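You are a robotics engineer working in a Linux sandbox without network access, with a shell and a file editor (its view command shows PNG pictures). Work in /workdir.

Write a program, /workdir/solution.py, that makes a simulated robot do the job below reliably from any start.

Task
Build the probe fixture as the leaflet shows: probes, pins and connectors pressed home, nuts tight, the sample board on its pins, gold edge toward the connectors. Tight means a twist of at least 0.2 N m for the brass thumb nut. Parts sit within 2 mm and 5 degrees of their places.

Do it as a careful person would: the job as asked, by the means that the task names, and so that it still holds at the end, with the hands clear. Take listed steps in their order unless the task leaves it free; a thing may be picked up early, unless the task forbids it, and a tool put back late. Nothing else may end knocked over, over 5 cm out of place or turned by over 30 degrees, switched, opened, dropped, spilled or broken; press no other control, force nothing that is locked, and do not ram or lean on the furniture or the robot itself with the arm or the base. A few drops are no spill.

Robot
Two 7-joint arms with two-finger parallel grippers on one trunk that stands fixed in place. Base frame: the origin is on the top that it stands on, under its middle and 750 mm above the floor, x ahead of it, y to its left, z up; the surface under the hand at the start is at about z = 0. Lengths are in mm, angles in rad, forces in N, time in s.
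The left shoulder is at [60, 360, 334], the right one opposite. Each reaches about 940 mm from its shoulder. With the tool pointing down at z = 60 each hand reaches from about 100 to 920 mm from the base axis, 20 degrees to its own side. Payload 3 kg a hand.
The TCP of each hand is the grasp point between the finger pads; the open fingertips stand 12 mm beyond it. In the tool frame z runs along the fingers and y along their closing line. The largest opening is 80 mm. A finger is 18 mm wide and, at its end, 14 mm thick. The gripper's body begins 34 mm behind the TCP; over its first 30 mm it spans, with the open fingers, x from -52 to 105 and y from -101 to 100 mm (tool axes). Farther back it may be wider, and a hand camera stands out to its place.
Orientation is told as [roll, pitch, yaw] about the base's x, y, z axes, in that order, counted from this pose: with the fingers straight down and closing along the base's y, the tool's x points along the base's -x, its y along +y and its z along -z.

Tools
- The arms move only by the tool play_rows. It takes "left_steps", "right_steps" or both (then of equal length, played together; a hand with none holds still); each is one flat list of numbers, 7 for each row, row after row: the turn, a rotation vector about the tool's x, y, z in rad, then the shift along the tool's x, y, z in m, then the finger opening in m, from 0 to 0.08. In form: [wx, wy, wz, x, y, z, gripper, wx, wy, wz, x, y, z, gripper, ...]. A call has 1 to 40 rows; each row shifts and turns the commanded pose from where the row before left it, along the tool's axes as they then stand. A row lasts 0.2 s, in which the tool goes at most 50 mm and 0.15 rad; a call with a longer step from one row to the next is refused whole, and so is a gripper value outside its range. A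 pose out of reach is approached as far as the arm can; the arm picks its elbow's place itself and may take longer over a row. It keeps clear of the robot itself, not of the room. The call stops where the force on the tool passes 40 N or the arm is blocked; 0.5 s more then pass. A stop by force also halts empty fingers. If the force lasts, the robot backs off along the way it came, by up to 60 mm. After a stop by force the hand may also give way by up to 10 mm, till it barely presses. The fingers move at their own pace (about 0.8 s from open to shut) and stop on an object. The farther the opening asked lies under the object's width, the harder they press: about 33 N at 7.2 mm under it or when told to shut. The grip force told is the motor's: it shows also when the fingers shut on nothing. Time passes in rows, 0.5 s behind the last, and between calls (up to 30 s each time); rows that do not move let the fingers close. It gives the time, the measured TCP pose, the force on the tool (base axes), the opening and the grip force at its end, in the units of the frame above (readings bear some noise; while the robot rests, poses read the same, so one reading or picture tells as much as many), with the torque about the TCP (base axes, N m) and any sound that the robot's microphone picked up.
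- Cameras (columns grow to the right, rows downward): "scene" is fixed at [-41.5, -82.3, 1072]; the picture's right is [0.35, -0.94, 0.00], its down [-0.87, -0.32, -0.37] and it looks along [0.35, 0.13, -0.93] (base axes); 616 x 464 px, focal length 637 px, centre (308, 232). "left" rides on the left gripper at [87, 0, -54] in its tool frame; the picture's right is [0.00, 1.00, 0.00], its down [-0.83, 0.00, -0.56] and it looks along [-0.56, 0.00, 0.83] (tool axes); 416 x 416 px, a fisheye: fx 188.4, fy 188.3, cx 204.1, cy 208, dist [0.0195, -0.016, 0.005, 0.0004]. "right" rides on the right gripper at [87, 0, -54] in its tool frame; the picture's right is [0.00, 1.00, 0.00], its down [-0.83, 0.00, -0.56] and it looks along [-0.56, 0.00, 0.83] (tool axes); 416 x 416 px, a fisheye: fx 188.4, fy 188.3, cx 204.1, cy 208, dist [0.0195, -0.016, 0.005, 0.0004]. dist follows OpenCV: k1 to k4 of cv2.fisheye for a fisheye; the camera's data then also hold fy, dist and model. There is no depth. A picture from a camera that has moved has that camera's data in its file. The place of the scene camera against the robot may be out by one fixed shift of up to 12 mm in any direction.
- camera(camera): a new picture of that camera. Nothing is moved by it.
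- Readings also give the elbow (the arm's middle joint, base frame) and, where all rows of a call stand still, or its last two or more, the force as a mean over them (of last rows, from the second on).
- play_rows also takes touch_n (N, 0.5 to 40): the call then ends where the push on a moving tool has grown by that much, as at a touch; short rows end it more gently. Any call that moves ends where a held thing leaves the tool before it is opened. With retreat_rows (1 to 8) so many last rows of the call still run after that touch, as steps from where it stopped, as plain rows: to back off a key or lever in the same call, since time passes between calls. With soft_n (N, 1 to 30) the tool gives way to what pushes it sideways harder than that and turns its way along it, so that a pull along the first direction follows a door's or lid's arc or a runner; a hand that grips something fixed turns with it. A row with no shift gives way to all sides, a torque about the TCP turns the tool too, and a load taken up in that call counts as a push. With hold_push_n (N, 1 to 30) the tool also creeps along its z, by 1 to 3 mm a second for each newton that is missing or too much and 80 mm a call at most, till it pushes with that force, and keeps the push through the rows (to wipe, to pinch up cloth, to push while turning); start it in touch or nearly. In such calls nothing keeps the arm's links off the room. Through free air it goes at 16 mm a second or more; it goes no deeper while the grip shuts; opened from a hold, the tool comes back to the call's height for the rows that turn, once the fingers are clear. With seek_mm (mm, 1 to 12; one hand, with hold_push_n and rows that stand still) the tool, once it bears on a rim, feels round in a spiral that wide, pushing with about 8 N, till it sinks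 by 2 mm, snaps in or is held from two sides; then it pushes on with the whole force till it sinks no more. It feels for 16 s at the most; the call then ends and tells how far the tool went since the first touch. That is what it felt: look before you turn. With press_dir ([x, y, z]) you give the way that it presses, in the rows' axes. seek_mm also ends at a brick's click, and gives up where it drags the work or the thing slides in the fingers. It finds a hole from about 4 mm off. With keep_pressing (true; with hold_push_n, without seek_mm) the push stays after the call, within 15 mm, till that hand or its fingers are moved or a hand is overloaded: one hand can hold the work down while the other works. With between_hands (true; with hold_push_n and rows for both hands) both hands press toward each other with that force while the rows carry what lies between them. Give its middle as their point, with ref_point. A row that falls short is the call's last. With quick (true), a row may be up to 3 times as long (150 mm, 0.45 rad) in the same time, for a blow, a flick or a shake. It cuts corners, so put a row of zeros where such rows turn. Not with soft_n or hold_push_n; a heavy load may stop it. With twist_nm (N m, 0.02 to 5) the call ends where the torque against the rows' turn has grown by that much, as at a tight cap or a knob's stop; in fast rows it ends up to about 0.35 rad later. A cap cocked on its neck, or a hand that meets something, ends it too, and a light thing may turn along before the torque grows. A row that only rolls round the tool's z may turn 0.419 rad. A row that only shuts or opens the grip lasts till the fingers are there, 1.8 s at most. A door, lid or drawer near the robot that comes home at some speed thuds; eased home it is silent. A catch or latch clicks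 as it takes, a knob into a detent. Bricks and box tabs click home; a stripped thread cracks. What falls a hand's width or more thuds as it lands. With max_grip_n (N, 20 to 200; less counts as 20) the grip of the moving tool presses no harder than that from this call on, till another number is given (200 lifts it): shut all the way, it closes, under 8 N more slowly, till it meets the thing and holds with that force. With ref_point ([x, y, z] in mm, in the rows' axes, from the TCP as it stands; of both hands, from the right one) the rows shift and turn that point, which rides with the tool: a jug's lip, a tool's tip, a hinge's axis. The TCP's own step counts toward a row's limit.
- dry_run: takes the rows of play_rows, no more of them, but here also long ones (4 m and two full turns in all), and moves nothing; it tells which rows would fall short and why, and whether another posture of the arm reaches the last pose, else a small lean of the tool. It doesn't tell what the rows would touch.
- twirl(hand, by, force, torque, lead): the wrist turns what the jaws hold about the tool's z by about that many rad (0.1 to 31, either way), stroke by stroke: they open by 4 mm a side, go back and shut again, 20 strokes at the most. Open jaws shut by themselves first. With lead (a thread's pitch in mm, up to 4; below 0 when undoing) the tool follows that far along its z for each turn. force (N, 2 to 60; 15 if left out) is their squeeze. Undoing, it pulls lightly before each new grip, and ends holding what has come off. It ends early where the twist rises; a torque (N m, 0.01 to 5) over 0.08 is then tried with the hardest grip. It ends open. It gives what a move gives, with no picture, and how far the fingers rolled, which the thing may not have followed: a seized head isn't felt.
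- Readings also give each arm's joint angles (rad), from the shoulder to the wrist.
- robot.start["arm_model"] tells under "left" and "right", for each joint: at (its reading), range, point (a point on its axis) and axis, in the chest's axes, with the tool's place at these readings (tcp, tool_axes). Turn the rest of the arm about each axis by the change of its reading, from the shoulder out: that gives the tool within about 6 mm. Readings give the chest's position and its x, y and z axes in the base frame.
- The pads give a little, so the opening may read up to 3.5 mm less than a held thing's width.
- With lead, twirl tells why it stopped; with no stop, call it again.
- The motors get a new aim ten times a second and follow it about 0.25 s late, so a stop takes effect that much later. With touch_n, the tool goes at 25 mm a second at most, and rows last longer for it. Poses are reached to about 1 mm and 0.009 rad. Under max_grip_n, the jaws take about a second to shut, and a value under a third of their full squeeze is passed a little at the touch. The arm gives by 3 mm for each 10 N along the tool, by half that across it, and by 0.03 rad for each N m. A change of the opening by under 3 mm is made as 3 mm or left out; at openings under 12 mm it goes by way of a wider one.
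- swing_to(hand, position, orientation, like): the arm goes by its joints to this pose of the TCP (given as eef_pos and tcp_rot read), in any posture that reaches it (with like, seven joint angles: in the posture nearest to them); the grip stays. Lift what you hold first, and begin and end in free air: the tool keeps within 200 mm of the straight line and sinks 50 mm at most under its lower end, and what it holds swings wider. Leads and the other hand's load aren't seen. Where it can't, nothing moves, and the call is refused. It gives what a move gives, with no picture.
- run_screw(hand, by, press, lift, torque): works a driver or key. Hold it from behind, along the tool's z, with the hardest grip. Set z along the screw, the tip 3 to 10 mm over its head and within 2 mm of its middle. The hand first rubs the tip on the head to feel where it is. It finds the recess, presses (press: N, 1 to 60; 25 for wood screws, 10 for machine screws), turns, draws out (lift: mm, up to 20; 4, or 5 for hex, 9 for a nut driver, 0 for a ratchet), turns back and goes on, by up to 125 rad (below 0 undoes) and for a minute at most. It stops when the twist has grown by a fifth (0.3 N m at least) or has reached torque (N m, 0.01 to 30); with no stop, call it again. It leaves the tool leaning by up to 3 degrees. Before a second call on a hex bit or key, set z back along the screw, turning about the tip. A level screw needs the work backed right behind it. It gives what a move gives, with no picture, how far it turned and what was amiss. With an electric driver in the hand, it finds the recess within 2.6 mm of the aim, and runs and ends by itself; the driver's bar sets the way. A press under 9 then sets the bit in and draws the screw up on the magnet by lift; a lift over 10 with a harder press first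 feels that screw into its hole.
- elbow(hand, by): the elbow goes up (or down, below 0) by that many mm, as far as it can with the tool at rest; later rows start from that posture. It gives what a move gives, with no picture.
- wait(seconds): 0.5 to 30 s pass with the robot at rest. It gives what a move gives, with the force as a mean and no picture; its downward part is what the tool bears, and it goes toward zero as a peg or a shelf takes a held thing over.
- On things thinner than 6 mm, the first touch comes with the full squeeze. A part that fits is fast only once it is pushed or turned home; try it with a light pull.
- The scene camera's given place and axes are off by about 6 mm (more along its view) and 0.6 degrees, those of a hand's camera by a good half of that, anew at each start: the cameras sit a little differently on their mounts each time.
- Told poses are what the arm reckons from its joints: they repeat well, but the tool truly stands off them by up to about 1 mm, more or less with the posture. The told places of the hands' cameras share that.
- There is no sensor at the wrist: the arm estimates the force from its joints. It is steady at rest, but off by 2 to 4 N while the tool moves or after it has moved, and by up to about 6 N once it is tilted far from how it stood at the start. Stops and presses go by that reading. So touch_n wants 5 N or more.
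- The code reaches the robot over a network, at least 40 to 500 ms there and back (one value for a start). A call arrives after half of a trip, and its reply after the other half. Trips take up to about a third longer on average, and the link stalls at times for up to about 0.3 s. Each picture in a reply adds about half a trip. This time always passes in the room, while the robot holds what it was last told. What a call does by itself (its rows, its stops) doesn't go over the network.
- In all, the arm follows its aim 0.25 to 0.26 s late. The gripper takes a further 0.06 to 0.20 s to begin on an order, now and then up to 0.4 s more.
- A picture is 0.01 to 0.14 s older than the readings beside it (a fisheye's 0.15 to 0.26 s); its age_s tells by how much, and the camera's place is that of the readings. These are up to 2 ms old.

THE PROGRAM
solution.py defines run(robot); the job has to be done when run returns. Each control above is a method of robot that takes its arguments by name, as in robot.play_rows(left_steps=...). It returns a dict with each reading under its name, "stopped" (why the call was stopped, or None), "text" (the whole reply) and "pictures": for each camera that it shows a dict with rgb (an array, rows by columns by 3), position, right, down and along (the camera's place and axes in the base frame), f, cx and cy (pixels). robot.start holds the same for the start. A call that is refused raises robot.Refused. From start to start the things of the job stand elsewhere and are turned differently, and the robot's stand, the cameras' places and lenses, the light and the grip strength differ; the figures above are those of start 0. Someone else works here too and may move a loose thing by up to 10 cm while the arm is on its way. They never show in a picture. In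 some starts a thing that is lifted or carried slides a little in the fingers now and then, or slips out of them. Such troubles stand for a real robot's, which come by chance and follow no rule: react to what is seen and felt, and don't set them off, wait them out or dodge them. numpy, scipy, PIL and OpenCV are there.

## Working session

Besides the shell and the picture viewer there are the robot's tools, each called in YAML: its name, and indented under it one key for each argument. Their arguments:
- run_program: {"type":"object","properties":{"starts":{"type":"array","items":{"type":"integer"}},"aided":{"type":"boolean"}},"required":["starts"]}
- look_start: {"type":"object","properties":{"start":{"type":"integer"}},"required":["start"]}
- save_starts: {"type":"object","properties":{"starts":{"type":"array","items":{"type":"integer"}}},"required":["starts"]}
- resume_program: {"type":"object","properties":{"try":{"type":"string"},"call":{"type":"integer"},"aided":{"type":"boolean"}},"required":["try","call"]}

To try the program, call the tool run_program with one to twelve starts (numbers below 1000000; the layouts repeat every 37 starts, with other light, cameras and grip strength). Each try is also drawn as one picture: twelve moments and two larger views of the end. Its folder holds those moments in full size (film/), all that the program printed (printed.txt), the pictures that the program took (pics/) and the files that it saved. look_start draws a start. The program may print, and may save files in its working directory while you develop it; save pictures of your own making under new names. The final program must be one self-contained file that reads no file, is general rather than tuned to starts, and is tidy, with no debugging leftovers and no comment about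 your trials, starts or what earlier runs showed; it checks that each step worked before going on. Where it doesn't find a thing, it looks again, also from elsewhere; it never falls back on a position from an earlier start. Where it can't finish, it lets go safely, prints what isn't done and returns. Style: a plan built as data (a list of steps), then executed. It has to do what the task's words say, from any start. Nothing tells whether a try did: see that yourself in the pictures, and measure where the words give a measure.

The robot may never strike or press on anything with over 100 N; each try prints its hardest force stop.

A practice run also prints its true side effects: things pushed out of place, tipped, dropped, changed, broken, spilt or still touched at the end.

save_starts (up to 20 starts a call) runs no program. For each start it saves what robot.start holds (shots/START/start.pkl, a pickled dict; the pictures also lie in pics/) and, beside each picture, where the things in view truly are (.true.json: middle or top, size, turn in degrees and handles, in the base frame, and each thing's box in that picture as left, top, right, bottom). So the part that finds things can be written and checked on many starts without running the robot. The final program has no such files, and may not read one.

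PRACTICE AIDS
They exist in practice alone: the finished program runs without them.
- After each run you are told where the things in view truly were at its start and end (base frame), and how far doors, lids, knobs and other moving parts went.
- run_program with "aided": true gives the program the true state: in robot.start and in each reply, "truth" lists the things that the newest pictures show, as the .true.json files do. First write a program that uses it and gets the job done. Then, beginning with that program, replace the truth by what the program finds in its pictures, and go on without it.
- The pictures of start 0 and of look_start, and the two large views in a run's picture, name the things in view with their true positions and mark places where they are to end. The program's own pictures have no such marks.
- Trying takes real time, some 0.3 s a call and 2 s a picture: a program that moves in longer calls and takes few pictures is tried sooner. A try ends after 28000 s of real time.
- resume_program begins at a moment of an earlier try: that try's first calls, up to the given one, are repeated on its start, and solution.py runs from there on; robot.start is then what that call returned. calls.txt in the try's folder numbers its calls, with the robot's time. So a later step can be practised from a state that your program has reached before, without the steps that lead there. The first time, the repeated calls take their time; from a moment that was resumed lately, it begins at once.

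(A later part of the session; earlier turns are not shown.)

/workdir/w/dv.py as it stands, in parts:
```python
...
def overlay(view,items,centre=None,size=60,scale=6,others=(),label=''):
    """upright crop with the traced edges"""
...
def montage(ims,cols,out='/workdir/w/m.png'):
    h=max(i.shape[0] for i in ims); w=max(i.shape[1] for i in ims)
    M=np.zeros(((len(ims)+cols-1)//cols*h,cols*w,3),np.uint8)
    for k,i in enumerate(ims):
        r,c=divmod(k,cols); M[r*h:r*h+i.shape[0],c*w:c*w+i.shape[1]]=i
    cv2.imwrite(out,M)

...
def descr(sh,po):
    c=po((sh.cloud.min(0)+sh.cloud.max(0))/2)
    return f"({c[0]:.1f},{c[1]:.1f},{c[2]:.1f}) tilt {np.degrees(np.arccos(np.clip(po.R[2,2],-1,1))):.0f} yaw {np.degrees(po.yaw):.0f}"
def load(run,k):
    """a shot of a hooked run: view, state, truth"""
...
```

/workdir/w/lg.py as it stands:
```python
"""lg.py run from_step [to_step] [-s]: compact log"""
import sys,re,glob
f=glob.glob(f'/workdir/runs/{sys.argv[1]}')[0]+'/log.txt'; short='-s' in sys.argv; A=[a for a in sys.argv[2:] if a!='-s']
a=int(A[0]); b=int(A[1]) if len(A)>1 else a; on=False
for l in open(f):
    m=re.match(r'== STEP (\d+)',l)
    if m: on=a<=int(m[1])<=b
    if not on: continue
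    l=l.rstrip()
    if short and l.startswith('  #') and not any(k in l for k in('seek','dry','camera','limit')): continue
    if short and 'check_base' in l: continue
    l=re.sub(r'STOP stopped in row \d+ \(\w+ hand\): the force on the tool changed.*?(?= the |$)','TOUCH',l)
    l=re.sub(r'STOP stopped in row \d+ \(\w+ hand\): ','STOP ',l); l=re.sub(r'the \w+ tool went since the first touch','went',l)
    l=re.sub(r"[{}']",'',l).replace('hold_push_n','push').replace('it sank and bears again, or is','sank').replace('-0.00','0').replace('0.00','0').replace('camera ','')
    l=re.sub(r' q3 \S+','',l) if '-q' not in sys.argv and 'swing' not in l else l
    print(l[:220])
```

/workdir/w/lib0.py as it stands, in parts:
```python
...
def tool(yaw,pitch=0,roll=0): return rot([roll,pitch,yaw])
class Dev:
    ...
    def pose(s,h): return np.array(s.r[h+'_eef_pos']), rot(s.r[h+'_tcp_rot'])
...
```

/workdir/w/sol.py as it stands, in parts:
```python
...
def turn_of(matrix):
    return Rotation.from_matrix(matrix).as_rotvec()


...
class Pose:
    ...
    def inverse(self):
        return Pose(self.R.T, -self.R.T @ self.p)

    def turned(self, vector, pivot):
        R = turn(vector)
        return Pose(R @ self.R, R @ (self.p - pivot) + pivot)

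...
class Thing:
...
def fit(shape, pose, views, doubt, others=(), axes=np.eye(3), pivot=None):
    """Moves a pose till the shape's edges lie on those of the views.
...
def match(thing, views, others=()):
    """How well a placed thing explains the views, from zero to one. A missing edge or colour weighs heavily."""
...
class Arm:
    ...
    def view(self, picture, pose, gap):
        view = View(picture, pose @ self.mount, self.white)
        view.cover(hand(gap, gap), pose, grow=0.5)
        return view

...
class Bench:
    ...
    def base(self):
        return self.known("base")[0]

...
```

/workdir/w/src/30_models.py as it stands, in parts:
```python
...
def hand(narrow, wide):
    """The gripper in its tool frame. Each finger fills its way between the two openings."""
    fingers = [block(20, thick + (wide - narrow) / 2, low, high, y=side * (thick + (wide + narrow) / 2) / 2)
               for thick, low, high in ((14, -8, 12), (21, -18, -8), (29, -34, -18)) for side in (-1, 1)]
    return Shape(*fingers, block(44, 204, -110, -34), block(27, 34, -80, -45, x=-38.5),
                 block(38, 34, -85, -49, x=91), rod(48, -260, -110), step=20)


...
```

```bash
cd /workdir; python3 w/lg.py 019_start0 9 15 | head -190
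```

```text
== STEP 9 put the grey connector at (-45, -66) after call 241 at 447s
WAY 2.4 grey connector (422.5,-89.3,25.8) t0.0 y-91.3 | l c0.4 g1.4 w13 t0 z40 play13 | l c0.5 g1.4 w13 t0 z65 play7
  #243 453s l 17r  (421.8,-102.0,92.7) (-0.01,0,-1.59) F (-0,0,-2) Mz-0.07 o26.2 g0 q7 -0.46
  #244 453s left shot 51
   grasp: grey connector 0.51 (421.8,-89.1,26.0) t0.2 y-91.2 TRUE (423,-89,25) t0 y-92
  #245 454s l 2r  (421.3,-102.2,72.5) (-0.01,0,-1.59) F (-0,0,-1) Mz0.02 o26.2 g0 q7 -0.45
  #246 457s l 5r touch_n: 6 (420.9,-102.3,39.8) (-0.01,0,-1.60) F (-0,0,-0) Mz0.05 o26.2 g0 q7 -0.42
  #247 458s l 1r  (421.5,-102.2,39.7) (-0.01,0,-1.59) F (2,1,0) Mz-0.09 o12.2 g32 q7 -0.42
  #248 460s l 4r  (421.1,-102.2,69.0) (-0.01,0,-1.59) F (-0,-1,-1) Mz-0.01 o12.2 g33 q7 -0.44
  #250 465s l 19r  (364.3,203.2,160.5) (0.01,0.01,0.14) F (0,-2,-2) Mz-0.03 o12.2 g33 q7 0.51
  #251 465s left shot 52
HOLD (352.2,201.4,147.1) t0.7 y7.8 TRUE (352,202,146) t2 y8 tcp in part (12.3,0.3,27.3) lean (-0.3,0.7) best 0.51
   check_base: base 0.58 (316.0,129.6,39.4) t0.0 y-171.9 TRUE (316,130,40) t0 y-172
  #252 467s l 4r  (363.9,203.0,82.8) (0,0.01,0.14) F (-0,-1,-0) Mz-0.04 o12.2 g33 q7 0.61
  #253 467s left shot 53
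HOLD (351.8,201.1,69.5) t0.5 y7.8 TRUE (351,202,69) t2 y8 tcp in part (12.3,0.3,27.2) lean (-0.5,1.2) best 0.45
   check_base: base 0.51 (316.3,129.3,39.6) t0.0 y-171.9 TRUE (316,130,40) t0 y-172
  #254 469s l 3r  (363.9,203.1,77.2) (-0.01,0.02,0.14) F (-1,-0,0) Mz0.06 o12.2 g33 q7 0.60
  #255 471s l 8r touch_n: 6 (364.4,202.5,71.3) (-0.01,0.02,0.14) F (-0,0,2) Mz0.06 o12.2 g33 q7 0.63 TOUCH
  #256 474s l 8r push: 26 (364.5,202.8,65.0) (-0.01,0.02,0.14) F (-4,5,26) Mz0 o12.2 g33 q7 0.65  heard: snap
  #257 476s l 1r  (364.4,202.8,65.2) (-0.01,0.02,0.14) F (0,1,0) Mz0.09 o19.0 g0 q7 0.65
  #258 477s l 4r  (364.1,202.5,107.0) (-0.01,0.02,0.14) F (-1,1,-1) Mz0 o19.0 g0 q7 0.52
  #259 477s left shot 54
   check_base: base 0.51 (316.2,129.2,39.6) t0.0 y-171.9 TRUE (316,130,40) t0 y-172
   check_seat: grey connector 0.52 (351.9,200.4,52.2) t0.1 y7.9 TRUE (352,201,52) t2 y8
   check_seat: grey connector 0.51 (351.7,200.3,52.8) t0.1 y8.0 TRUE (352,201,52) t2 y8
   check_seat: grey connector 0.31 (351.5,200.4,56.3) t0.1 y8.1 TRUE (352,201,52) t2 y8
== STEP 10 put the green connector at (45, -66) after call 259 at 477s
WAY 1.9 green connector (440.3,-203.0,22.2) t0.0 y13.4 | r c0.7 g0.8 w13 t0 z36 play13 | r c0.4 g0.8 w13 t0 z65 play7
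  #260 484s l 24r  (258.7,740.5,340.6) (0,0,0) F (-0,0,-1) Mz-0.10 o19.0 g0 q7 -0.85
  #262 489s r 20r  (442.4,-203.9,91.5) (0,0,0.23) F (1,0,2) Mz-0.01 o25.8 g0 q7 0.26
  #263 489s right shot 55
   grasp: green connector 0.66 (440.3,-204.2,22.1) t0.1 y12.7
  #264 491s r 2r  (440.5,-203.8,68.5) (0,0,0.22) F (2,0,2) Mz0.04 o25.8 g0 q7 0.33
  #265 493s r 5r touch_n: 6 (441.3,-204.4,36.7) (0,0,0.22) F (1,-0,2) Mz0 o25.8 g0 q7 0.40
  #266 495s r 1r  (441.2,-204.5,36.7) (0,0,0.21) F (1,0,3) Mz-0.01 o12.2 g33 q7 0.40
  #267 496s r 5r  (440.4,-204.6,66.4) (0,0,0.21) F (1,-0,-0) Mz-0.06 o12.2 g33 q7 0.34
  #269 504s r 29r  (265.0,189.0,159.8) (0,0,-3.01) F (2,-0,2) Mz-0.12 o12.2 g33 q7 -1.74
  #270 504s right shot 56
HOLD (264.9,189.0,144.8) t0.2 y-172.9 tcp in part (-0.0,0.0,29.0) lean (-0.3,-0.2) best 0.52
   check_base: base 0.56 (316.5,129.9,39.0) t0.0 y-172.0 TRUE (316,130,40) t0 y-172
  #271 506s r 4r  (262.8,189.9,83.5) (0,0,-3.00) F (2,1,2) Mz-0.07 o12.2 g33 q7 -1.66
  #272 506s right shot 57
HOLD (262.6,189.9,68.4) t0.3 y-172.6 tcp in part (-0.3,0.1,29.1) lean (-0.3,-0.4) best 0.55
   check_base: base 0.55 (316.4,129.3,39.3) t0.0 y-172.2 TRUE (316,130,40) t0 y-172
  #273 508s r 3r  (263.9,189.2,78.4) (-0.01,0,-3.00) F (2,1,1) Mz-0.03 o12.2 g33 q7 -1.66
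  #274 510s r 8r touch_n: 6 (264.1,188.7,74.4) (-0.01,-0.01,-3.00) F (3,-1,2) Mz-0.03 o12.2 g33 q7 -1.65 TOUCH
  #275 511s r 3r  (262.3,188.6,77.8) (-0.01,-0.01,-3.00) F (3,1,2) Mz-0.11 o12.2 g33 q7 -1.66
  #276 513s r 8r touch_n: 6 (262.5,188.6,73.2) (0,-0.01,-3.00) F (0,1,3) Mz-0.03 o12.2 g33 q7 -1.66 TOUCH
  #277 514s r 3r  (263.5,189.1,77.4) (0,-0.01,-3.00) F (1,0,1) Mz-0.13 o12.2 g33 q7 -1.66
  #278 516s r 8r touch_n: 6 (263.2,188.7,73.5) (0,-0.01,-3.00) F (2,-1,2) Mz-0.03 o12.2 g33 q7 -1.66 TOUCH
  #279 518s r 3r  (261.6,188.3,77.9) (0,-0.01,-3.00) F (4,-1,1) Mz-0.10 o12.2 g33 q7 -1.66
  #280 520s r 8r touch_n: 6 (262.3,188.3,73.1) (-0.01,0,-3.00) F (2,-0,3) Mz-0.04 o12.2 g33 q7 -1.65 TOUCH
  #281 522s r 8r push: 26 (262.1,188.6,65.8) (-0.01,0,-3.00) F (-0,-8,25) Mz0.01 o12.2 g33 q7 -1.64  heard: snap
  #282 524s r 1r  (262.0,188.5,65.8) (-0.01,0,-3.00) F (1,-0,3) Mz0.01 o19.0 g0 q7 -1.64
  #283 525s r 4r  (262.1,188.3,107.2) (-0.01,-0.01,-3.00) F (1,0,1) Mz-0.19 o19.0 g0 q7 -1.69
  #284 525s right shot 58
   check_base: base 0.58 (316.7,129.4,39.4) t0.0 y-172.2 TRUE (316,130,40) t0 y-172
   check_seat: green connector 0.80 (263.0,188.7,51.4) t0.2 y-171.8
   check_seat: green connector 0.79 (263.1,188.7,51.7) t0.2 y-171.8
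   check_seat: green connector 0.47 (262.8,188.7,57.1) t0.1 y-172.0
== STEP 11 put the spacer at (-86, -18) after call 284 at 525s
WAY 0.3 spacer (397.4,-227.7,22.9) t0.0 y-4.8 | r c0.1 g0.0 w17 t0 z35 play13 | r c0.1 g0.0 w17 t0 z62 play7
  #285 527s r 2r  (262.6,187.9,158.5) (-0.01,0,-3.00) F (1,0,-1) Mz-0.10 o30.3 g0 q7 -1.75
  #286 529s r swing_to hand: right, position: [262.35580184274835, 188.10897990517623, 159.232594471755], orientation: [09000000000000119, 02000000000000224, -2.997], like: [1.217011353407778, 0.482, 0.0, 2.075, -0.48, 0
  #288 534s r 18r  (397.1,-228.0,90.8) (0,0,1.75) F (2,2,2) Mz0.05 o30.3 g0 q7 -1.37
  #289 534s right shot 59
   grasp: spacer 0.54 (397.7,-228.4,22.8) t0.1 y100.4 TRUE (397,-227,22) t0 y-39
  #290 536s r 2r  (398.1,-228.3,68.4) (0,0,1.75) F (1,-0,3) Mz0.07 o30.3 g0 q7 -1.36
  #291 538s r 5r touch_n: 6 (397.8,-228.3,35.4) (0,0,1.75) F (1,-0,2) Mz-0.03 o30.3 g0 q7 -1.33
  #292 539s r 1r  (397.7,-228.3,35.4) (0,0,1.75) F (1,-0,2) Mz-0.04 o16.3 g33 q7 -1.33
  #293 541s r 4r  (398.0,-228.2,65.2) (0,0,1.75) F (0,-1,0) Mz-0.23 o16.3 g33 q7 -1.35
  #295 545s r 16r  (399.0,158.9,160.2) (0,0,1.45) F (2,-2,-0) Mz-0.06 o16.3 g33 q7 -0.35
  #296 545s right shot 60
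HOLD (398.9,158.8,147.3) t0.2 y83.0 TRUE (398,160,146) t0 y-55 tcp in part (0.1,-0.0,27.4) lean (0.0,-0.0) best 0.35
   check_base: base 0.61 (316.9,129.4,39.3) t0.0 y-172.2 TRUE (316,130,40) t0 y-172
  #297 547s r 3r  (399.7,158.5,115.8) (0,0,1.45) F (2,-0,2) Mz0.07 o16.3 g33 q7 -0.33
  #298 547s right shot 61
HOLD (399.7,158.5,103.1) t0.2 y83.0 TRUE (398,160,102) t0 y-55 tcp in part (0.0,0.1,27.2) lean (0.0,-0.0) best 0.23
   check_base: base 0.58 (317.2,129.4,39.4) t0.0 y-172.1 TRUE (316,130,40) t0 y-172
  #299 549s r 3r  (399.9,158.8,109.3) (0,0,1.45) F (2,1,2) Mz0.08 o16.3 g33 q7 -0.33
  #300 553s r 13r touch_n: 6 (400.2,158.8,62.3) (0,0,1.45) F (2,-0,3) Mz-0.04 o16.3 g33 q7 -0.30
  #301 555s r 1r  (400.0,158.8,61.4) (0,0,1.45) F (2,-0,2) Mz-0.03 o23.1 g0 q7 -0.30
  #302 556s r 4r  (399.8,159.0,111.9) (0,0,1.45) F (-0,1,0) Mz-0.19 o23.1 g0 q7 -0.33
  #303 556s right shot 62
   check_base: base 0.61 (317.1,129.5,39.4) t0.0 y-172.1 TRUE (316,130,40) t0 y-172
   check_seat: spacer 0.35 (400.4,159.1,48.9) t0.1 y82.9 TRUE (399,160,49) t0 y-55
   check_seat: spacer 0.35 (400.4,158.9,50.7) t0.1 y82.9 TRUE (399,160,49) t0 y-55
   check_seat: spacer 0.24 (400.3,159.1,56.3) t0.1 y82.8 TRUE (399,160,49) t0 y-55
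== STEP 12 put the spacer at (86, 58) after call 303 at 556s
WAY 0.4 spacer (374.4,-158.0,22.4) t0.0 y0.7 | l c0.3 g0.0 w17 t0 z35 play13 | l c0.2 g0.0 w17 t0 z62 play7
  #304 564s r 33r  (260.4,-740.5,340.8) (0,0,0) F (2,1,2) Mz-0.09 o23.1 g0 q7 -0.82
  #305 566s l 1r  (258.9,740.4,340.4) (0.01,0,0) F (0,-1,-1) Mz-0.07 o30.3 g0 q7 -0.85
  #306 568s l swing_to hand: left, position: [259.42993690299744, 740.3315530223853, 340.3192550373087], orientation: [0.0, 0.0, 0.0], like: [-1.0876362872114071, -0.452, -0.0, 2.428, -0.29, 1.107, -1.0876362872114074] (
  #308 576s l 33r  (374.2,-158.4,89.8) (0,0,-2.60) F (1,2,-0) Mz-0.02 o30.3 g0 q7 -1.22
  #309 576s left shot 63
   grasp: spacer 0.39 (374.3,-157.6,22.5) t0.1 y-150.1 TRUE (375,-158,22) t0 y-92
  #310 578s l 2r  (374.2,-158.1,67.8) (0,0,-2.62) F (0,0,0) Mz0 o30.3 g0 q7 -1.21
  #311 580s l 5r touch_n: 6 (374.4,-157.6,34.8) (0,0,-2.62) F (-1,-1,0) Mz0.10 o30.3 g0 q7 -1.18
  #312 581s l 1r  (374.5,-157.6,34.8) (0,0,-2.62) F (-1,-1,0) Mz0.09 o17.0 g33 q7 -1.18
  #313 583s l 4r  (374.3,-157.7,64.7) (0,0,-2.62) F (-1,-1,0) Mz0.04 o17.0 g33 q7 -1.20
  #315 586s l 13r  (240.0,60.3,159.9) (0.01,0,-1.96) F (1,-2,-1) Mz0.02 o17.0 g33 q7 -1.25
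  #316 586s left shot 64
HOLD (239.9,60.1,147.7) t0.3 y-112.1 TRUE (240,60,147) t0 y-54 tcp in part (-0.2,0.1,26.7) lean (0.0,0.0) best 0.58
   check_base: base 0.60 (315.4,129.9,39.6) t0.0 y-171.8 TRUE (316,130,40) t0 y-172
  #317 588s l 3r  (239.2,60.3,114.8) (0,0,-1.95) F (-0,-0,-1) Mz0.06 o17.0 g33 q7 -1.12
  #318 588s left shot 65
HOLD (239.0,60.2,102.6) t0.2 y-111.7 TRUE (239,60,102) t0 y-54 tcp in part (-0.2,0.2,26.7) lean (0.0,0.0) best 0.51
   check_base: base 0.53 (315.7,129.7,39.5) t0.0 y-171.8 TRUE (316,130,40) t0 y-172
  #319 591s l 3r  (239.0,60.4,109.2) (0,0,-1.95) F (-0,-1,-1) Mz0.05 o17.0 g33 q7 -1.08
  #320 594s l 13r touch_n: 6 (239.1,59.9,61.6) (0,0,-1.95) F (-2,0,1) Mz0.06 o17.0 g33 q7 -0.51 TOUCH
  #321 595s l 1r  (239.1,59.9,61.6) (0,0,-1.95) F (-1,-1,-1) Mz0.06 o24.1 g0 q7 -0.51
  #322 597s l 4r  (239.5,60.2,111.6) (0,0,-1.95) F (-2,-1,-0) Mz-0.07 o24.1 g0 q7 -1.15
  #323 597s left shot 66
   check_base: base 0.55 (315.6,130.0,39.3) t0.0 y-171.8 TRUE (316,130,40) t0 y-172
   check_seat: spacer 0.51 (238.9,60.1,49.2) t0.1 y-111.8 TRUE (239,60,49) t0 y-54
   check_seat: spacer 0.38 (238.7,60.3,52.6) t0.1 y-111.8 TRUE (239,60,49) t0 y-54
   check_seat: spacer 0.34 (238.7,60.4,56.0) t0.1 y-111.8 TRUE (239,60,49) t0 y-54
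== STEP 13 put the spacer at (86, -18) after call 323 at 597s
WAY 0.2 spacer (411.1,-134.9,22.6) t0.0 y-2.2 | r c0.1 g0.0 w17 t0 z35 play13 | r c0.1 g0.0 w17 t0 z62 play7
  #324 604s l 30r  (261.5,740.6,339.9) (-0.01,0,0) F (-1,1,-2) Mz0.05 o24.1 g0 q7 -1.06
  #325 606s r 1r  (260.4,-740.3,340.7) (0,0,0) F (2,-0,0) Mz-0.13 o30.3 g0 q7 -0.82
  #326 608s r swing_to hand: right, position: [260.1002925401999, -739.9755119453498, 340.2755119453499], orientation: [0.0, 0.0, 0.0], like: [-1.086302088856795, -0.475, -0.0, 2.421, -0.326, 1.121, -1.0863020888567947] 
  #328 614s r 25r  (410.2,-134.9,90.3) (0,0,1.80) F (1,1,3) Mz-0.02 o30.3 g0 q7 -1.06
  #329 614s right shot 67
   grasp: spacer 0.43 (411.9,-135.7,22.6) t0.1 y102.7 TRUE (411,-135,22) t0 y73
  #330 616s r 2r  (411.8,-135.8,68.5) (0,0,1.80) F (1,-0,2) Mz-0.04 o30.3 g0 q7 -0.95
  #331 618s r 5r touch_n: 6 (412.0,-136.0,35.9) (0,0,1.79) F (0,2,2) Mz-0.08 o30.3 g0 q7 -0.85
  #332 619s r 1r  (411.7,-136.1,35.0) (0,0,1.79) F (1,1,1) Mz-0.10 o17.0 g33 q7 -0.84
  #333 621s r 5r  (411.4,-136.4,65.3) (0,0,1.79) F (1,1,0) Mz-0.18 o17.0 g33 q7 -0.94
  #335 625s r 15r  (226.9,135.0,160.4) (0,0,1.98) F (2,1,-0) Mz-0.01 o17.0 g33 q7 -0.48
  #336 625s right shot 68
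HOLD (226.8,135.3,148.1) t0.3 y113.2 TRUE (226,136,147) t0 y83 tcp in part (-0.4,0.1,26.8) lean (-0.0,0.0) best 0.46
   check_base: base 0.55 (316.9,129.7,39.2) t0.0 y-172.1 TRUE (316,130,40) t0 y-172
  #337 627s r 3r  (228.6,134.9,115.2) (0,0,1.98) F (1,0,2) Mz0.12 o17.0 g33 q7 -0.39
  #338 627s right shot 69
HOLD (228.5,135.3,102.8) t0.3 y113.2 TRUE (228,136,102) t0 y83 tcp in part (-0.4,0.1,26.9) lean (-0.0,0.0) best 0.36
   check_base: base 0.53 (316.8,129.9,39.5) t0.0 y-172.1 TRUE (316,130,40) t0 y-172
  #339 630s r 3r  (228.9,134.8,109.1) (0,0,1.98) F (2,-1,2) Mz0.12 o17.0 g33 q7 -0.38
  #340 633s r 13r touch_n: 6 (229.4,135.4,61.8) (0,0,1.98) F (2,-0,4) Mz0.03 o17.0 g33 q7 -0.29
  #341 634s r 1r  (229.4,135.7,60.7) (0,0,1.98) F (2,0,1) Mz0.01 o24.1 g0 q7 -0.29
  #342 636s r 4r  (228.9,135.1,111.0) (0,0,1.98) F (1,-0,1) Mz-0.15 o24.1 g0 q7 -0.38
  #343 636s right shot 70
   check_base: base 0.56 (316.8,129.9,39.4) t0.0 y-172.1 TRUE (316,130,40) t0 y-172
   check_seat: spacer 0.22 (229.1,135.8,48.6) t0.1 y112.9 TRUE (228,136,49) t0 y83
   check_seat: spacer 0.15 (229.1,135.9,53.2) t0.2 y112.9 TRUE (228,136,49) t0 y83
   check_seat: spacer 0.13 (229.2,135.8,55.9) t0.2 y112.9 TRUE (228,136,49) t0 y83
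== STEP 14 put the spacer at (-86, 58) after call 343 at 636s
WAY 0.3 spacer (375.8,-107.9,22.2) t0.0 y-4.3 | l c0.2 g0.0 w17 t0 z35 play13 | l c0.1 g0.0 w17 t0 z62 play7
  #344 644s r 34r  (259.7,-740.1,340.5) (0,0,0) F (2,1,-0) Mz-0.13 o24.1 g0 q7 -1.01
  #346 652s l 32r  (374.8,-107.7,90.4) (0,0,-2.70) F (0,0,-0) Mz0.12 o29.9 g0 q7 -1.35
  #347 652s left shot 71
   grasp: spacer 0.49 (375.7,-107.9,22.3) t0.3 y-155.2 TRUE (376,-108,22) t0 y-92
  #348 654s l 2r  (375.6,-108.2,67.9) (0,0,-2.71) F (0,2,-0) Mz0.01 o29.9 g0 q7 -1.33
  #349 656s l 5r touch_n: 6 (374.7,-108.0,34.9) (0,0,-2.71) F (0,2,-0) Mz0.08 o29.9 g0 q7 -1.29
  #350 657s l 1r  (374.8,-107.9,35.0) (0,0,-2.71) F (0,2,0) Mz0.06 o17.3 g33 q7 -1.29
  #351 659s l 5r  (375.0,-107.6,65.0) (0,0,-2.71) F (0,-1,-1) Mz0.04 o17.3 g34 q7 -1.33
  #353 664s l 19r  (410.6,83.5,160.4) (0,0,-1.17) F (0,-1,-1) Mz0.02 o17.3 g33 q7 -0.49
  #354 664s left shot 72
HOLD (410.1,84.2,147.7) t0.1 y-67.0 TRUE (410,85,147) t0 y-4 tcp in part (0.8,0.2,27.2) lean (0.0,0.0) best 0.60
   check_base: base 0.59 (315.6,129.0,39.3) t0.0 y-171.8 TRUE (316,130,40) t0 y-172
  #355 666s l 3r  (409.3,83.6,115.0) (0,0,-1.17) F (-0,-1,-1) Mz0.05 o17.3 g33 q7 -0.37
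  #356 666s left shot 73
HOLD (408.8,84.3,102.2) t0.1 y-67.0 TRUE (409,85,102) t0 y-4 tcp in part (0.8,0.2,27.3) lean (0.0,0.0) best 0.51
   check_base: base 0.59 (315.5,129.2,39.3) t0.0 y-171.8 TRUE (316,130,40) t0 y-172
  #357 668s l 3r  (409.3,83.3,109.4) (0,0,-1.17) F (-0,1,0) Mz-0.01 o17.3 g33 q7 -0.35
  #358 672s l 13r touch_n: 6 (409.7,83.1,62.2) (0,0,-1.17) F (-1,0,-0) Mz0.05 o17.3 g33 q7 -0.21 TOUCH
  #359 673s l 1r  (409.8,83.0,62.2) (0,0,-1.17) F (-0,0,-0) Mz0.05 o24.1 g0 q7 -0.21
  #360 675s l 4r  (409.3,83.3,112.0) (0,0,-1.17) F (-1,-0,-2) Mz-0.02 o24.1 g0 q7 -0.36
  #361 675s left shot 74
   check_base: base 0.54 (315.7,129.0,39.5) t0.0 y-171.8 TRUE (316,130,40) t0 y-172
   check_seat: spacer 0.50 (409.2,84.0,48.9) t0.2 y-66.7 TRUE (409,85,49) t0 y-4
   check_seat: spacer 0.47 (409.3,84.2,51.1) t0.1 y-66.8 TRUE (409,85,49) t0 y-4
   check_seat: spacer 0.27 (409.3,84.0,56.0) t0.1 y-66.8 TRUE (409,85,49) t0 y-4
== STEP 15 put the plate at (0, 20) after call 361 at 675s
WAY 1.7 plate (403.2,440.4,26.1) t8.4 y4.6 | l c0.4 g0.0 w10 t8 z36 play13 | l c1.3 g0.0 w10 t0 z83 play7
  #363 680s l 17r  (416.5,396.6,91.0) (0,0.15,0.08) F (-1,2,-1) Mz0.16 o24.1 g0 q7 0.01
  #364 680s left shot 75
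   grasp: plate 0.75 (403.2,440.1,26.3) t8.6 y-175.4 TRUE (403,441,25) t9 y-176
  #365 682s l 2r  (412.9,394.9,69.3) (0,0.15,0.08) F (0,0,-0) Mz0.10 o24.1 g0 q7 0.05
  #366 684s l 5r touch_n: 6 (408.4,395.4,35.8) (0,0.15,0.08) F (0,1,-0) Mz0.03 o24.1 g0 q7 0.14
  #367 686s l 1r  (408.4,395.4,35.9) (0.01,0.15,0.08) F (0,1,-0) Mz0.02 o9.9 g34 q7 0.14
  #368 687s l 4r  (408.6,395.3,66.0) (0.01,0.15,0.08) F (0,1,-3) Mz-0.15 o9.9 g33 q7 0.07
  #370 691s l 15r  (323.9,64.8,160.5) (0,0,0.14) F (-0,0,-4) Mz0.02 o9.9 g33 q7 0.79
  #371 691s left shot 76
HOLD (317.7,109.3,150.8) t0.2 y-171.8 TRUE (318,110,149) t0 y-172 tcp in part (0.2,44.9,18.7) lean (-0.2,0.3) best 0.65
   check_base: base 0 (315.4,129.1,39.5) t0.0 y-171.9 TRUE (316,130,40) t0 y-172
MISHAP the base isnt where it was
DO hunt
  #372 699s l 28r  (260.6,740.3,340.0) (0,0,-0.01) F (0,-0,-2) Mz0 o9.9 g33 q7 -0.94
```

```bash
cd /workdir; grep -n "MISHAP\|^WAY.*plate\|HOLD.*y.*tcp in part ([-0-9.]*,4" runs/019_start1/log.txt; grep -A16 "STEP 15" runs/019_start1/log.txt | cut -c1-200; cd w; cat > t37.py <<'EOF'
from dv import *
ims=[]
for run,k in [a.split(':') for a in sys.argv[1:]]:
    s=load(run,int(k)); base=[t for t in s.things if t.kind.name=='base'][0]; others=[t for t in s.things if t is not base and t.score>0]
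    ims.append(overlay(s.view,[(base.shape,base.pose)],None,scale=2,others=others,label=f'{run} {k} {match(base,[s.view],others):.2f}'))
montage(ims,2)
EOF
k=$(grep -A16 "STEP 15" ../runs/019_start1/log.txt | grep "camera" | sed -n 2p | awk '{print $NF}'); OMP_NUM_THREADS=1 python3 t37.py 019_start0:76 019_start1:$k
```

```text
148:MISHAP the red probe didn't go home
630:WAY 7.6 plate (213.2,491.2,25.1) t7.9 y11.3 | l c3.1 g2.4 w10 t22 z37 play13 | l c2.1 g2.4 w10 t30 z86 play7 
641:HOLD (335.7,164.4,145.1) t1.3 y-89.9 TRUE (336,165,144) t8 y-90 tcp in part (1.5,44.8,24.1) lean (-0.2,30.7) best 0.31
643:MISHAP the base isn't where it was
== STEP 15 put the plate at (0, 20) after call 478 at 870s
WAY 7.6 plate (213.2,491.2,25.1) t7.9 y11.3 | l c3.1 g2.4 w10 t22 z37 play13 | l c2.1 g2.4 w10 t30 z86 play7 
  #479 878s r 35r  (260.4,-740.3,340.8) (-0.00,-0.00,0.01) F (2,1,-1) Mz0.09 o23.7 g0 q7 -0.73 q3 -0.84 
  #481 882s l 13r  (224.8,541.6,87.4) (-0.04,0.39,0.18) F (0,-0,1) Mz-0.25 o24.1 g0 q7 -0.34 q3 0.19 
  #482 882s camera left shot 86
   grasp: plate 0.79 (212.9,491.3,25.6) t8.0 y11.2 TRUE (212,491,24) t8 y11
  #483 883s l 2r  (216.5,539.4,67.0) (-0.04,0.39,0.18) F (0,-0,1) Mz-0.20 o24.1 g0 q7 -0.28 q3 0.18 
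  #484 885s l 5r {'touch_n': 6} (204.5,535.7,37.7) (-0.04,0.39,0.18) F (0,1,1) Mz-0.07 o24.1 g0 q7 -0.16 q3 0.12 
  #485 886s l 1r  (204.4,536.0,36.7) (-0.04,0.39,0.18) F (0,1,1) Mz-0.02 o9.6 g26 q7 -0.15 q3 0.12 
  #486 888s l 5r  (204.7,536.1,66.7) (-0.04,0.38,0.18) F (-0,1,-3) Mz-0.35 o10.0 g26 q7 -0.28 q3 0.15 
  #488 894s l 25r  (380.4,163.3,160.6) (0.00,0.52,-1.57) F (-2,1,-3) Mz-0.18 o10.0 g26 q7 -0.51 q3 -1.12 
  #489 894s camera left shot 87
HOLD (335.7,164.4,145.1) t1.3 y-89.9 TRUE (336,165,144) t8 y-90 tcp in part (1.5,44.8,24.1) lean (-0.2,30.7) best 0.31
   check_base: base 0.00 (315.4,165.0,39.5) t0.0 y-89.6 TRUE (315,165,40) t0 y-90
MISHAP the base isn't where it was
DO hunt
  #490 900s l 23r  (259.0,741.4,339.7) (-0.00,0.00,0.00) F (-1,-2,-4) Mz-0.25 o9.6 g26 q7 -0.31 q3 -1.11 
```

View /workdir/w/m.png

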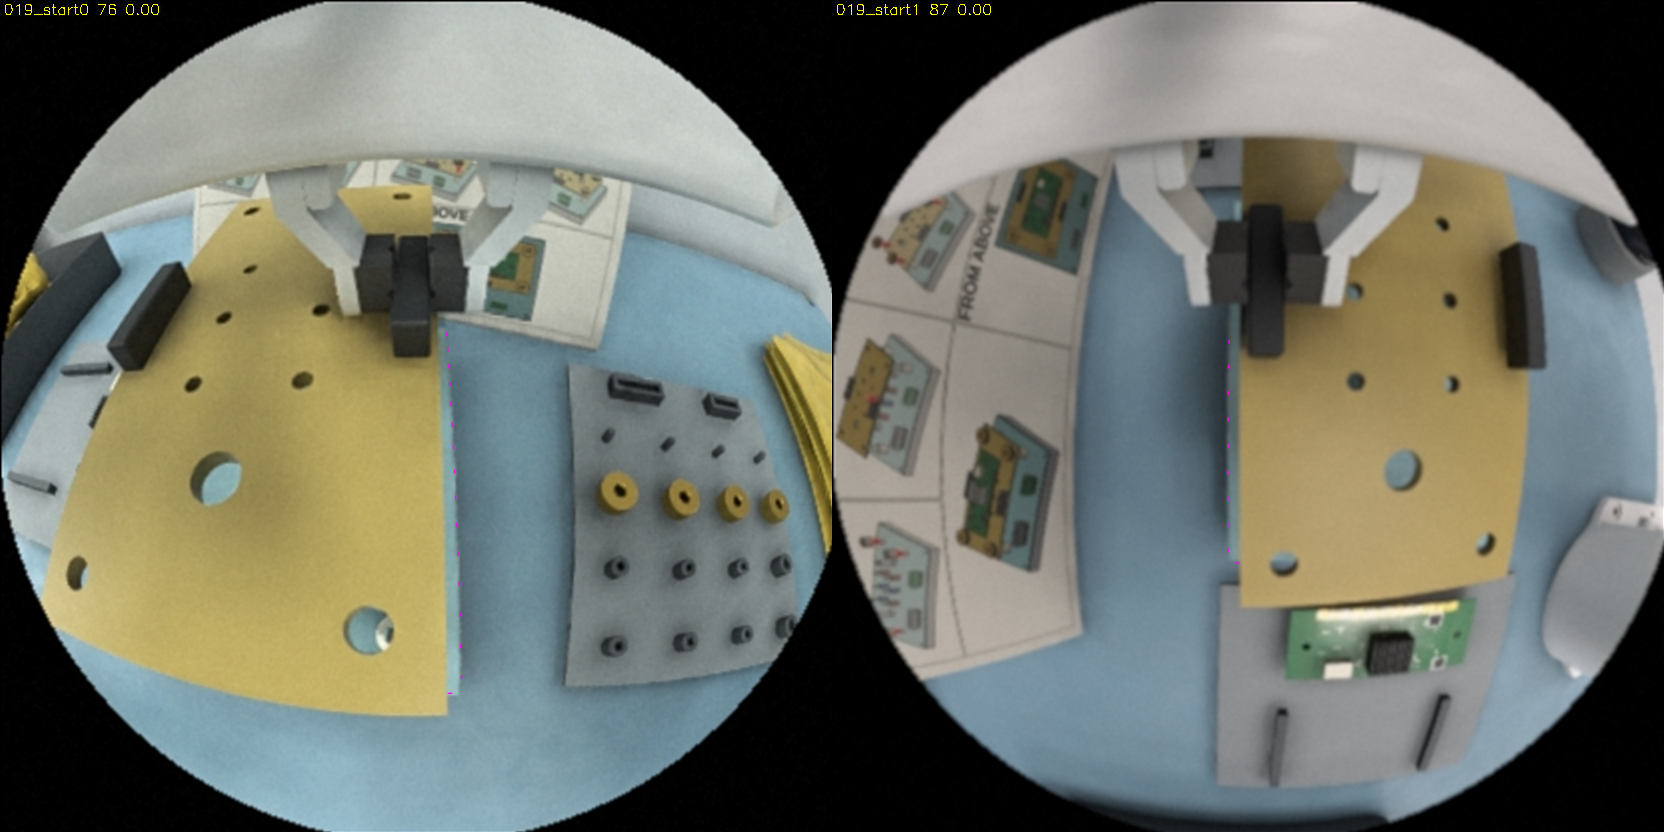

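```bash
cd /workdir/w; cat > t38.py <<'EOF'
from dv import *
np.set_printoptions(precision=1,suppress=True)
for run,k in (('019_start0',76),('019_start1',87)):
    s=load(run,k); t=s.held; tool=s.tool; views=[s.view.bare]; fingers=[Thing(hand(11,11),tool)]
    for ax in (0*X,X,-X,Y,-Y):
        po=t.pose.turned(tool.R@ax*0.1,tool.p)
        for _ in range(3): po=fit(t.shape,po,views,[.05,.05,.02,1,.4,2],fingers,tool.R,tool.p)
        print(run,ax,round(match(replace(t,pose=po),views,fingers),2),descr(t.shape,po),np.degrees(turn_of(t.pose.R.T@po.R)),(po.inverse()@tool).p)
EOF
OMP_NUM_THREADS=1 python3 t38.py; cd ..; python3 w/lg.py 019_start1 1 1 | head -90
```

```text
019_start0 [0. 0. 0.] 0.65 (317.7,109.3,150.8) tilt 0 yaw -172 [ 0.2 -0.3  0.2] [ 0.3 44.9 18.7]
019_start0 [1. 0. 0.] 0.31 (317.5,109.2,148.3) tilt 4 yaw -172 [ 3.9 -0.2  0.1] [-0.  45.6 18.3]
019_start0 [-1. -0. -0.] 0.16 (318.6,109.9,155.3) tilt 6 yaw -173 [-5.6 -0.6 -0.7] [ 0.5 44.6 18.8]
019_start0 [0. 1. 0.] 0.65 (317.7,109.3,150.8) tilt 0 yaw -172 [ 0.2 -0.3  0.2] [ 0.3 44.9 18.7]
019_start0 [-0. -1. -0.] 0.66 (317.6,109.3,150.8) tilt 0 yaw -172 [ 0.3 -0.2  0.3] [ 0.2 44.9 18.6]
019_start1 [0. 0. 0.] 0.38 (335.9,164.7,146.6) tilt 5 yaw -90 [ 2.5 -3.2  0.3] [ 2.6 45.1 20.8]
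019_start1 [1. 0. 0.] 0.1 (334.5,163.3,151.4) tilt 5 yaw -88 [-4.3 -2.4  2. ] [ 2.3 45.1 21.4]
019_start1 [-1. -0. -0.] 0.26 (336.5,167.3,146.4) tilt 5 yaw -93 [ 2.5 -4.  -3. ] [ 2.9 44.6 20.8]
019_start1 [0. 1. 0.] 0.25 (335.8,165.3,148.6) tilt 5 yaw -89 [2.1 4.7 0.4] [ 1.6 45.  19.3]
019_start1 [-0. -1. -0.] 0.66 (335.8,164.6,146.1) tilt 9 yaw -90 [ 2.  -8.2  0.2] [ 3.6 45.1 21.5]
== STEP 1 put the red probe at (-28, 3) after call 65 at 126s
WAY 1.4 red probe (288.7,-10.6,32.5) t0.0 y-90.4 | r c0.8 g0.0 w11 t0 z34 play13 | r c0.6 g0.0 w11 t0 z61 play7
  #66 141s cpu8 l 29r  (258.8,740.6,339.2) (0,0,0) F (-2,-2,-1) Mz-0.06 o79.9 g0 q7 -1.10
  #67 142s r 1r  (259.8,-740.0,339.8) (0,0,0) F (2,1,1) Mz-0.12 o24.4 g0 q7 -0.62
  #68 144s r swing_to hand: right, position: [259.7126966453557, -740.0287303354644, 340.0563483226779], orientation: [0.0, 0.0, 0.0], like: [-1.0869417727079895, -0.668, -0.0, 2.4, -0.569, 1.227, -1.0869417727079904] (2
  #70 151s r 31r  (287.9,-10.5,89.5) (0,0,2.61) F (3,2,-1) Mz-0.15 o24.4 g0 q7 -1.52
  #71 151s right shot 18
   grasp: red probe 0.62 (289.5,-10.0,32.4) t0.1 y-30.5 TRUE (289,-10,32) t0 y-90
  #72 152s r 2r  (289.7,-10.5,68.0) (0,0,2.61) F (1,1,-1) Mz-0.10 o24.4 g0 q7 -1.46
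  #73 155s r 5r touch_n: 6 (289.3,-10.0,34.4) (0,0,2.61) F (1,0,-0) Mz0.02 o24.4 g0 q7 -1.39
  #74 156s r 1r  (289.2,-10.0,34.3) (0,0,2.61) F (1,0,-0) Mz0.01 o10.0 g26 q7 -1.39
  #75 157s r 4r  (289.4,-10.1,64.3) (0,0,2.61) F (2,1,-0) Mz0 o10.0 g26 q7 -1.45
  #77 161s r 13r  (317.3,192.4,159.9) (0,0,1.83) F (2,0,0) Mz-0.09 o10.0 g26 q7 -0.56
  #78 161s right shot 19
HOLD (317.4,192.2,159.0) t0.1 y-74.9 TRUE (317,193,158) t0 y-135 tcp in part (-0.2,0.0,23.5) lean (0.0,-0.0) best 0.31
   check_base: base 0.64 (315.4,165.0,39.4) t0.0 y-90.0 TRUE (315,165,40) t0 y-90
  #79 163s r 4r  (317.7,193.0,78.4) (0,0,1.83) F (2,1,-1) Mz0.04 o10.0 g26 q7 -0.51
  #80 163s right shot 20
HOLD (317.7,192.7,77.6) t0.1 y-74.9 TRUE (318,193,76) t0 y-135 tcp in part (-0.3,0.1,23.4) lean (0.0,-0.0) best 0.29
   check_base: base 0.68 (314.8,165.1,39.5) t0.0 y-90.0 TRUE (315,165,40) t0 y-90
  #81 164s r 3r  (317.9,193.3,72.3) (0,0,1.83) F (1,0,-0) Mz0 o10.0 g26 q7 -0.51
  #82 166s r 8r touch_n: 6 (317.9,193.1,68.7) (0,0,1.83) F (1,0,1) Mz-0.08 o10.0 g26 q7 -0.51 TOUCH
  #83 167s r 3r  (317.0,194.3,72.2) (0,0,1.83) F (2,2,-0) Mz-0.04 o10.0 g26 q7 -0.51
  #84 169s r 8r touch_n: 6 (317.5,194.3,69.5) (0,0,1.83) F (1,-0,2) Mz-0.06 o10.0 g26 q7 -0.50 TOUCH
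  #85 170s r 3r  (317.4,193.2,71.7) (0,0,1.83) F (1,0,1) Mz-0.13 o10.0 g26 q7 -0.51
  #86 171s r 8r touch_n: 6 (317.9,192.7,70.8) (0,0,1.83) F (3,1,1) Mz-0.11 o10.0 g27 q7 -0.51 TOUCH
  #87 173s r 3r  (317.8,194.8,72.3) (0,0,1.83) F (2,1,1) Mz-0.07 o10.0 g26 q7 -0.51
  #88 174s r 8r touch_n: 6 (317.2,195.3,68.8) (0,0,1.83) F (2,2,3) Mz-0.07 o10.0 g26 q7 -0.50 TOUCH
  #89 176s r 3r  (318.4,191.2,71.6) (0,0,1.83) F (1,2,-0) Mz-0.09 o10.0 g26 q7 -0.50
  #90 177s r 8r touch_n: 6 (318.4,191.4,70.7) (0,0,1.83) F (1,1,0) Mz-0.10 o10.0 g26 q7 -0.50 TOUCH
  #91 178s r 3r  (317.8,192.8,72.4) (0.01,0,1.83) F (2,2,1) Mz-0.01 o10.0 g26 q7 -0.51
  #92 179s r 8r touch_n: 6 (317.9,193.2,70.6) (0.01,0,1.83) F (2,2,1) Mz0.01 o10.0 g26 q7 -0.51 TOUCH
  #93 187s r 8r push: 18, seek_mm: 3 (324.1,188.7,58.4) (0.01,-0.01,1.83) F (1,2,1) Mz-0.02 o10.0 g26 q7 -0.52 STOP it sank and bears again, or i went: [5.8, -5.2, -12.0]
  #94 188s r 4r  (324.8,188.7,73.8) (0.01,-0.01,1.83) F (3,2,1) Mz-0.07 o10.0 g26 q7 -0.53
  #95 189s r 2r  (317.9,193.3,78.2) (0,0,1.83) F (2,1,0) Mz-0.07 o10.0 g26 q7 -0.51
  #96 189s right shot 21
HOLD (317.9,193.0,81.1) t0.3 y-74.9 TRUE (318,194,79) t7 y-119 tcp in part (-0.3,0.1,19.7) lean (0.0,-0.0) best 0.36
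   check_base: base 0.68 (315.1,165.5,39.6) t0.0 y-89.9 TRUE (315,165,40) t0 y-90
  #97 191s r 4r  (318.3,193.4,68.5) (0,0,1.83) F (2,1,0) Mz-0.14 o10.0 g26 q7 -0.50
  #98 192s r 8r touch_n: 6 (318.3,193.3,67.7) (0,0,1.83) F (2,1,0) Mz-0.14 o10.0 g26 q7 -0.50 TOUCH
  #99 194s r 3r  (317.6,195.4,68.6) (0,0.01,1.83) F (3,1,-0) Mz-0.19 o10.0 g26 q7 -0.50
  #100 195s r 8r touch_n: 6 (317.3,195.6,65.1) (0,0.01,1.83) F (2,1,0) Mz-0.15 o10.0 g26 q7 -0.50 TOUCH
  #101 196s r 3r  (318.5,192.7,68.8) (0,0,1.83) F (2,1,-1) Mz-0.23 o10.0 g26 q7 -0.50
  #102 198s r 8r touch_n: 6 (318.4,192.6,67.9) (0,0,1.83) F (1,1,-1) Mz-0.16 o10.0 g27 q7 -0.50 TOUCH
  #103 199s r 3r  (317.7,194.9,68.7) (0,0,1.83) F (1,1,0) Mz-0.18 o10.0 g25 q7 -0.50
  #104 200s r 8r touch_n: 6 (317.2,195.5,65.5) (0,0,1.83) F (1,1,2) Mz-0.23 o10.0 g26 q7 -0.50 TOUCH
  #105 202s r 3r  (318.9,192.0,68.6) (0,0.01,1.83) F (2,2,-0) Mz-0.16 o10.0 g27 q7 -0.50
  #106 203s r 8r touch_n: 6 (318.7,192.0,67.6) (0,0.01,1.83) F (2,1,0) Mz-0.13 o10.0 g26 q7 -0.50 TOUCH
  #107 204s r 3r  (317.8,194.5,68.9) (0,-0.01,1.83) F (2,1,0) Mz-0.02 o10.0 g26 q7 -0.50
  #108 206s r 8r touch_n: 6 (317.6,195.0,65.4) (0,-0.01,1.83) F (1,0,1) Mz-0.18 o10.0 g26 q7 -0.50 TOUCH
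  #109 215s r 8r push: 18, seek_mm: 4 (318.0,192.8,58.3) (0,0,1.83) F (1,2,1) Mz-0.12 o10.0 g26 q7 -0.49 STOP it sank and bears again, or i went: [0.4, -1.9, -6.2]
  #110 216s r 3r  (317.8,192.8,70.9) (0,0,1.83) F (2,2,-0) Mz-0.22 o10.0 g26 q7 -0.49
  #111 217s r 2r  (317.7,194.0,75.3) (0,0,1.83) F (2,1,-0) Mz-0.18 o10.0 g26 q7 -0.50
  #112 217s right shot 22
HOLD (317.7,193.7,80.5) t0.2 y-74.9 TRUE (318,194,79) t0 y-119 tcp in part (-0.3,0.1,17.4) lean (0.0,0.0) best 0.41
   check_base: base 0.67 (315.2,165.3,39.5) t0.0 y-90.0 TRUE (315,165,40) t0 y-90
  #113 219s r 4r  (317.9,194.0,66.4) (0,0,1.83) F (1,2,0) Mz-0.10 o10.0 g26 q7 -0.49
  #114 221s r 8r touch_n: 6 (317.9,193.2,64.6) (0,0,1.83) F (2,1,1) Mz-0.08 o10.0 g26 q7 -0.49 TOUCH
  #115 222s r 3r  (317.4,194.8,66.7) (0,-0.01,1.83) F (1,1,0) Mz-0.07 o10.0 g26 q7 -0.49
  #116 223s r 8r touch_n: 6 (317.7,195.1,64.9) (0,-0.01,1.83) F (2,0,2) Mz-0.09 o10.0 g26 q7 -0.49 TOUCH
  #117 224s r 3r  (318.9,192.6,66.1) (0.01,0,1.83) F (1,1,1) Mz-0.02 o10.0 g26 q7 -0.50
  #118 226s r 8r touch_n: 6 (318.3,193.0,62.5) (0.01,0,1.83) F (3,0,2) Mz-0.02 o10.0 g26 q7 -0.50 TOUCH
  #119 227s r 3r  (318.2,194.7,65.3) (0,0,1.83) F (3,-0,0) Mz-0.19 o10.0 g26 q7 -0.49
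  #120 229s r 8r touch_n: 6 (318.2,194.9,65.0) (0,0,1.83) F (2,0,1) Mz-0.17 o10.0 g26 q7 -0.49 TOUCH
  #121 230s r 3r  (318.3,191.5,66.6) (0,0,1.83) F (2,1,-0) Mz-0.14 o10.0 g26 q7 -0.49
  #122 232s r 8r touch_n: 6 (318.3,192.3,61.2) (0,0,1.83) F (2,1,0) Mz0.01 o10.0 g26 q7 -0.49 TOUCH
  #123 234s r 8r push: 18 (318.0,192.7,58.4) (0,0,1.84) F (-2,-5,18) Mz0.02 o10.0 g26 q7 -0.49
  #124 251s r 8r push: 18, seek_mm: 6 (317.9,191.1,58.9) (-0.02,-0.01,1.80) F (-1,3,8) Mz-0.05 o10.0 g26 q7 -0.44  went: [-0.4, -1.3, 0.4]
  #125 252s r 3r  (318.0,188.6,63.9) (-0.02,0,1.79) F (2,1,2) Mz-0.03 o10.4 g26 q7 -0.44
DO set_down
  #127 256s r 14r  (141.4,63.5,41.4) (0.01,0,2.31) F (1,2,-0) Mz-0.07 o10.0 g26 q7 -0.58
  #128 258s r 11r touch_n: 6 (141.1,63.4,17.8) (0.01,0,2.31) F (2,-1,1) Mz0.01 o10.0 g26 q7 -0.52 STOP the force on the tool change
  #129 260s r 3r touch_n: 6 (141.2,63.4,17.8) (0.01,0,2.31) F (2,0,1) Mz-0.04 o10.0 g26 q7 -0.52 TOUCH
  #130 261s r 1r  (141.2,63.4,17.7) (0.01,0,2.31) F (2,0,0) Mz-0.03 o18.1 g0 q7 -0.52
  #131 262s r 4r  (140.8,63.5,67.5) (0.01,0,2.31) F (3,1,0) Mz-0.21 o18.1 g0 q7 -0.65
MISHAP the red probe didnt go home
DO hunt
  #133 265s r 11r  (132.2,68.1,110.0) (0,0,2.62) F (2,1,-1) Mz-0.05 o79.9 g0 q7 -1.06
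  #134 265s right shot 23
  #135 266s r 2r  (132.4,68.1,159.5) (0,0,2.62) F (2,2,-0) Mz-0.02 o79.9 g0 q7 -1.24
  #136 268s r swing_to hand: right, position: [132.39174550735163, 68.2633569431756, 160.0], orientation: [0.0, 0.0, 2.6179938779914944], like: [1.403343648584686, -0.026, 0.0, 2.613, 0.03, 0.55, -1.2146502294068084] (13
  #138 273s r 18r  (146.5,72.2,109.6) (0,0,1.05) F (2,0,-1) Mz-0.09 o79.9 g0 q7 0.42
  #139 273s right shot 24
NOTE red probe 0.49 (160.5,48.0,5.7) t90.0 y141.5 TRUE (161,48,5) t90 y-128
WAY 1.6 red probe (243.2,-110.6,32.2) t0.0 y-87.9 | r c0.9 g0.6 w11 t0 z37 play13 | r c0.1 g0.6 w11 t0 z63 play7
  #141 278s r 15r  (243.8,-110.8,92.3) (0,0,2.13) F (2,1,1) Mz-0.03 o24.4 g0 q7 -1.21
  #142 278s right shot 25
   grasp: red probe 0.57 (243.1,-109.8,32.2) t0.1 y122.2 TRUE (243,-110,32) t0 y-90
  #143 280s r 2r  (243.0,-109.8,69.5) (0,0,2.13) F (2,1,1) Mz0.02 o24.4 g0 q7 -1.21
  #144 282s r 5r touch_n: 6 (243.7,-109.7,36.9) (0,0,2.13) F (2,0,0) Mz0.04 o24.4 g0 q7 -1.20Exception ignored on flushing sys.stdout:
BrokenPipeError: [Errno 32] Broken pipe
```

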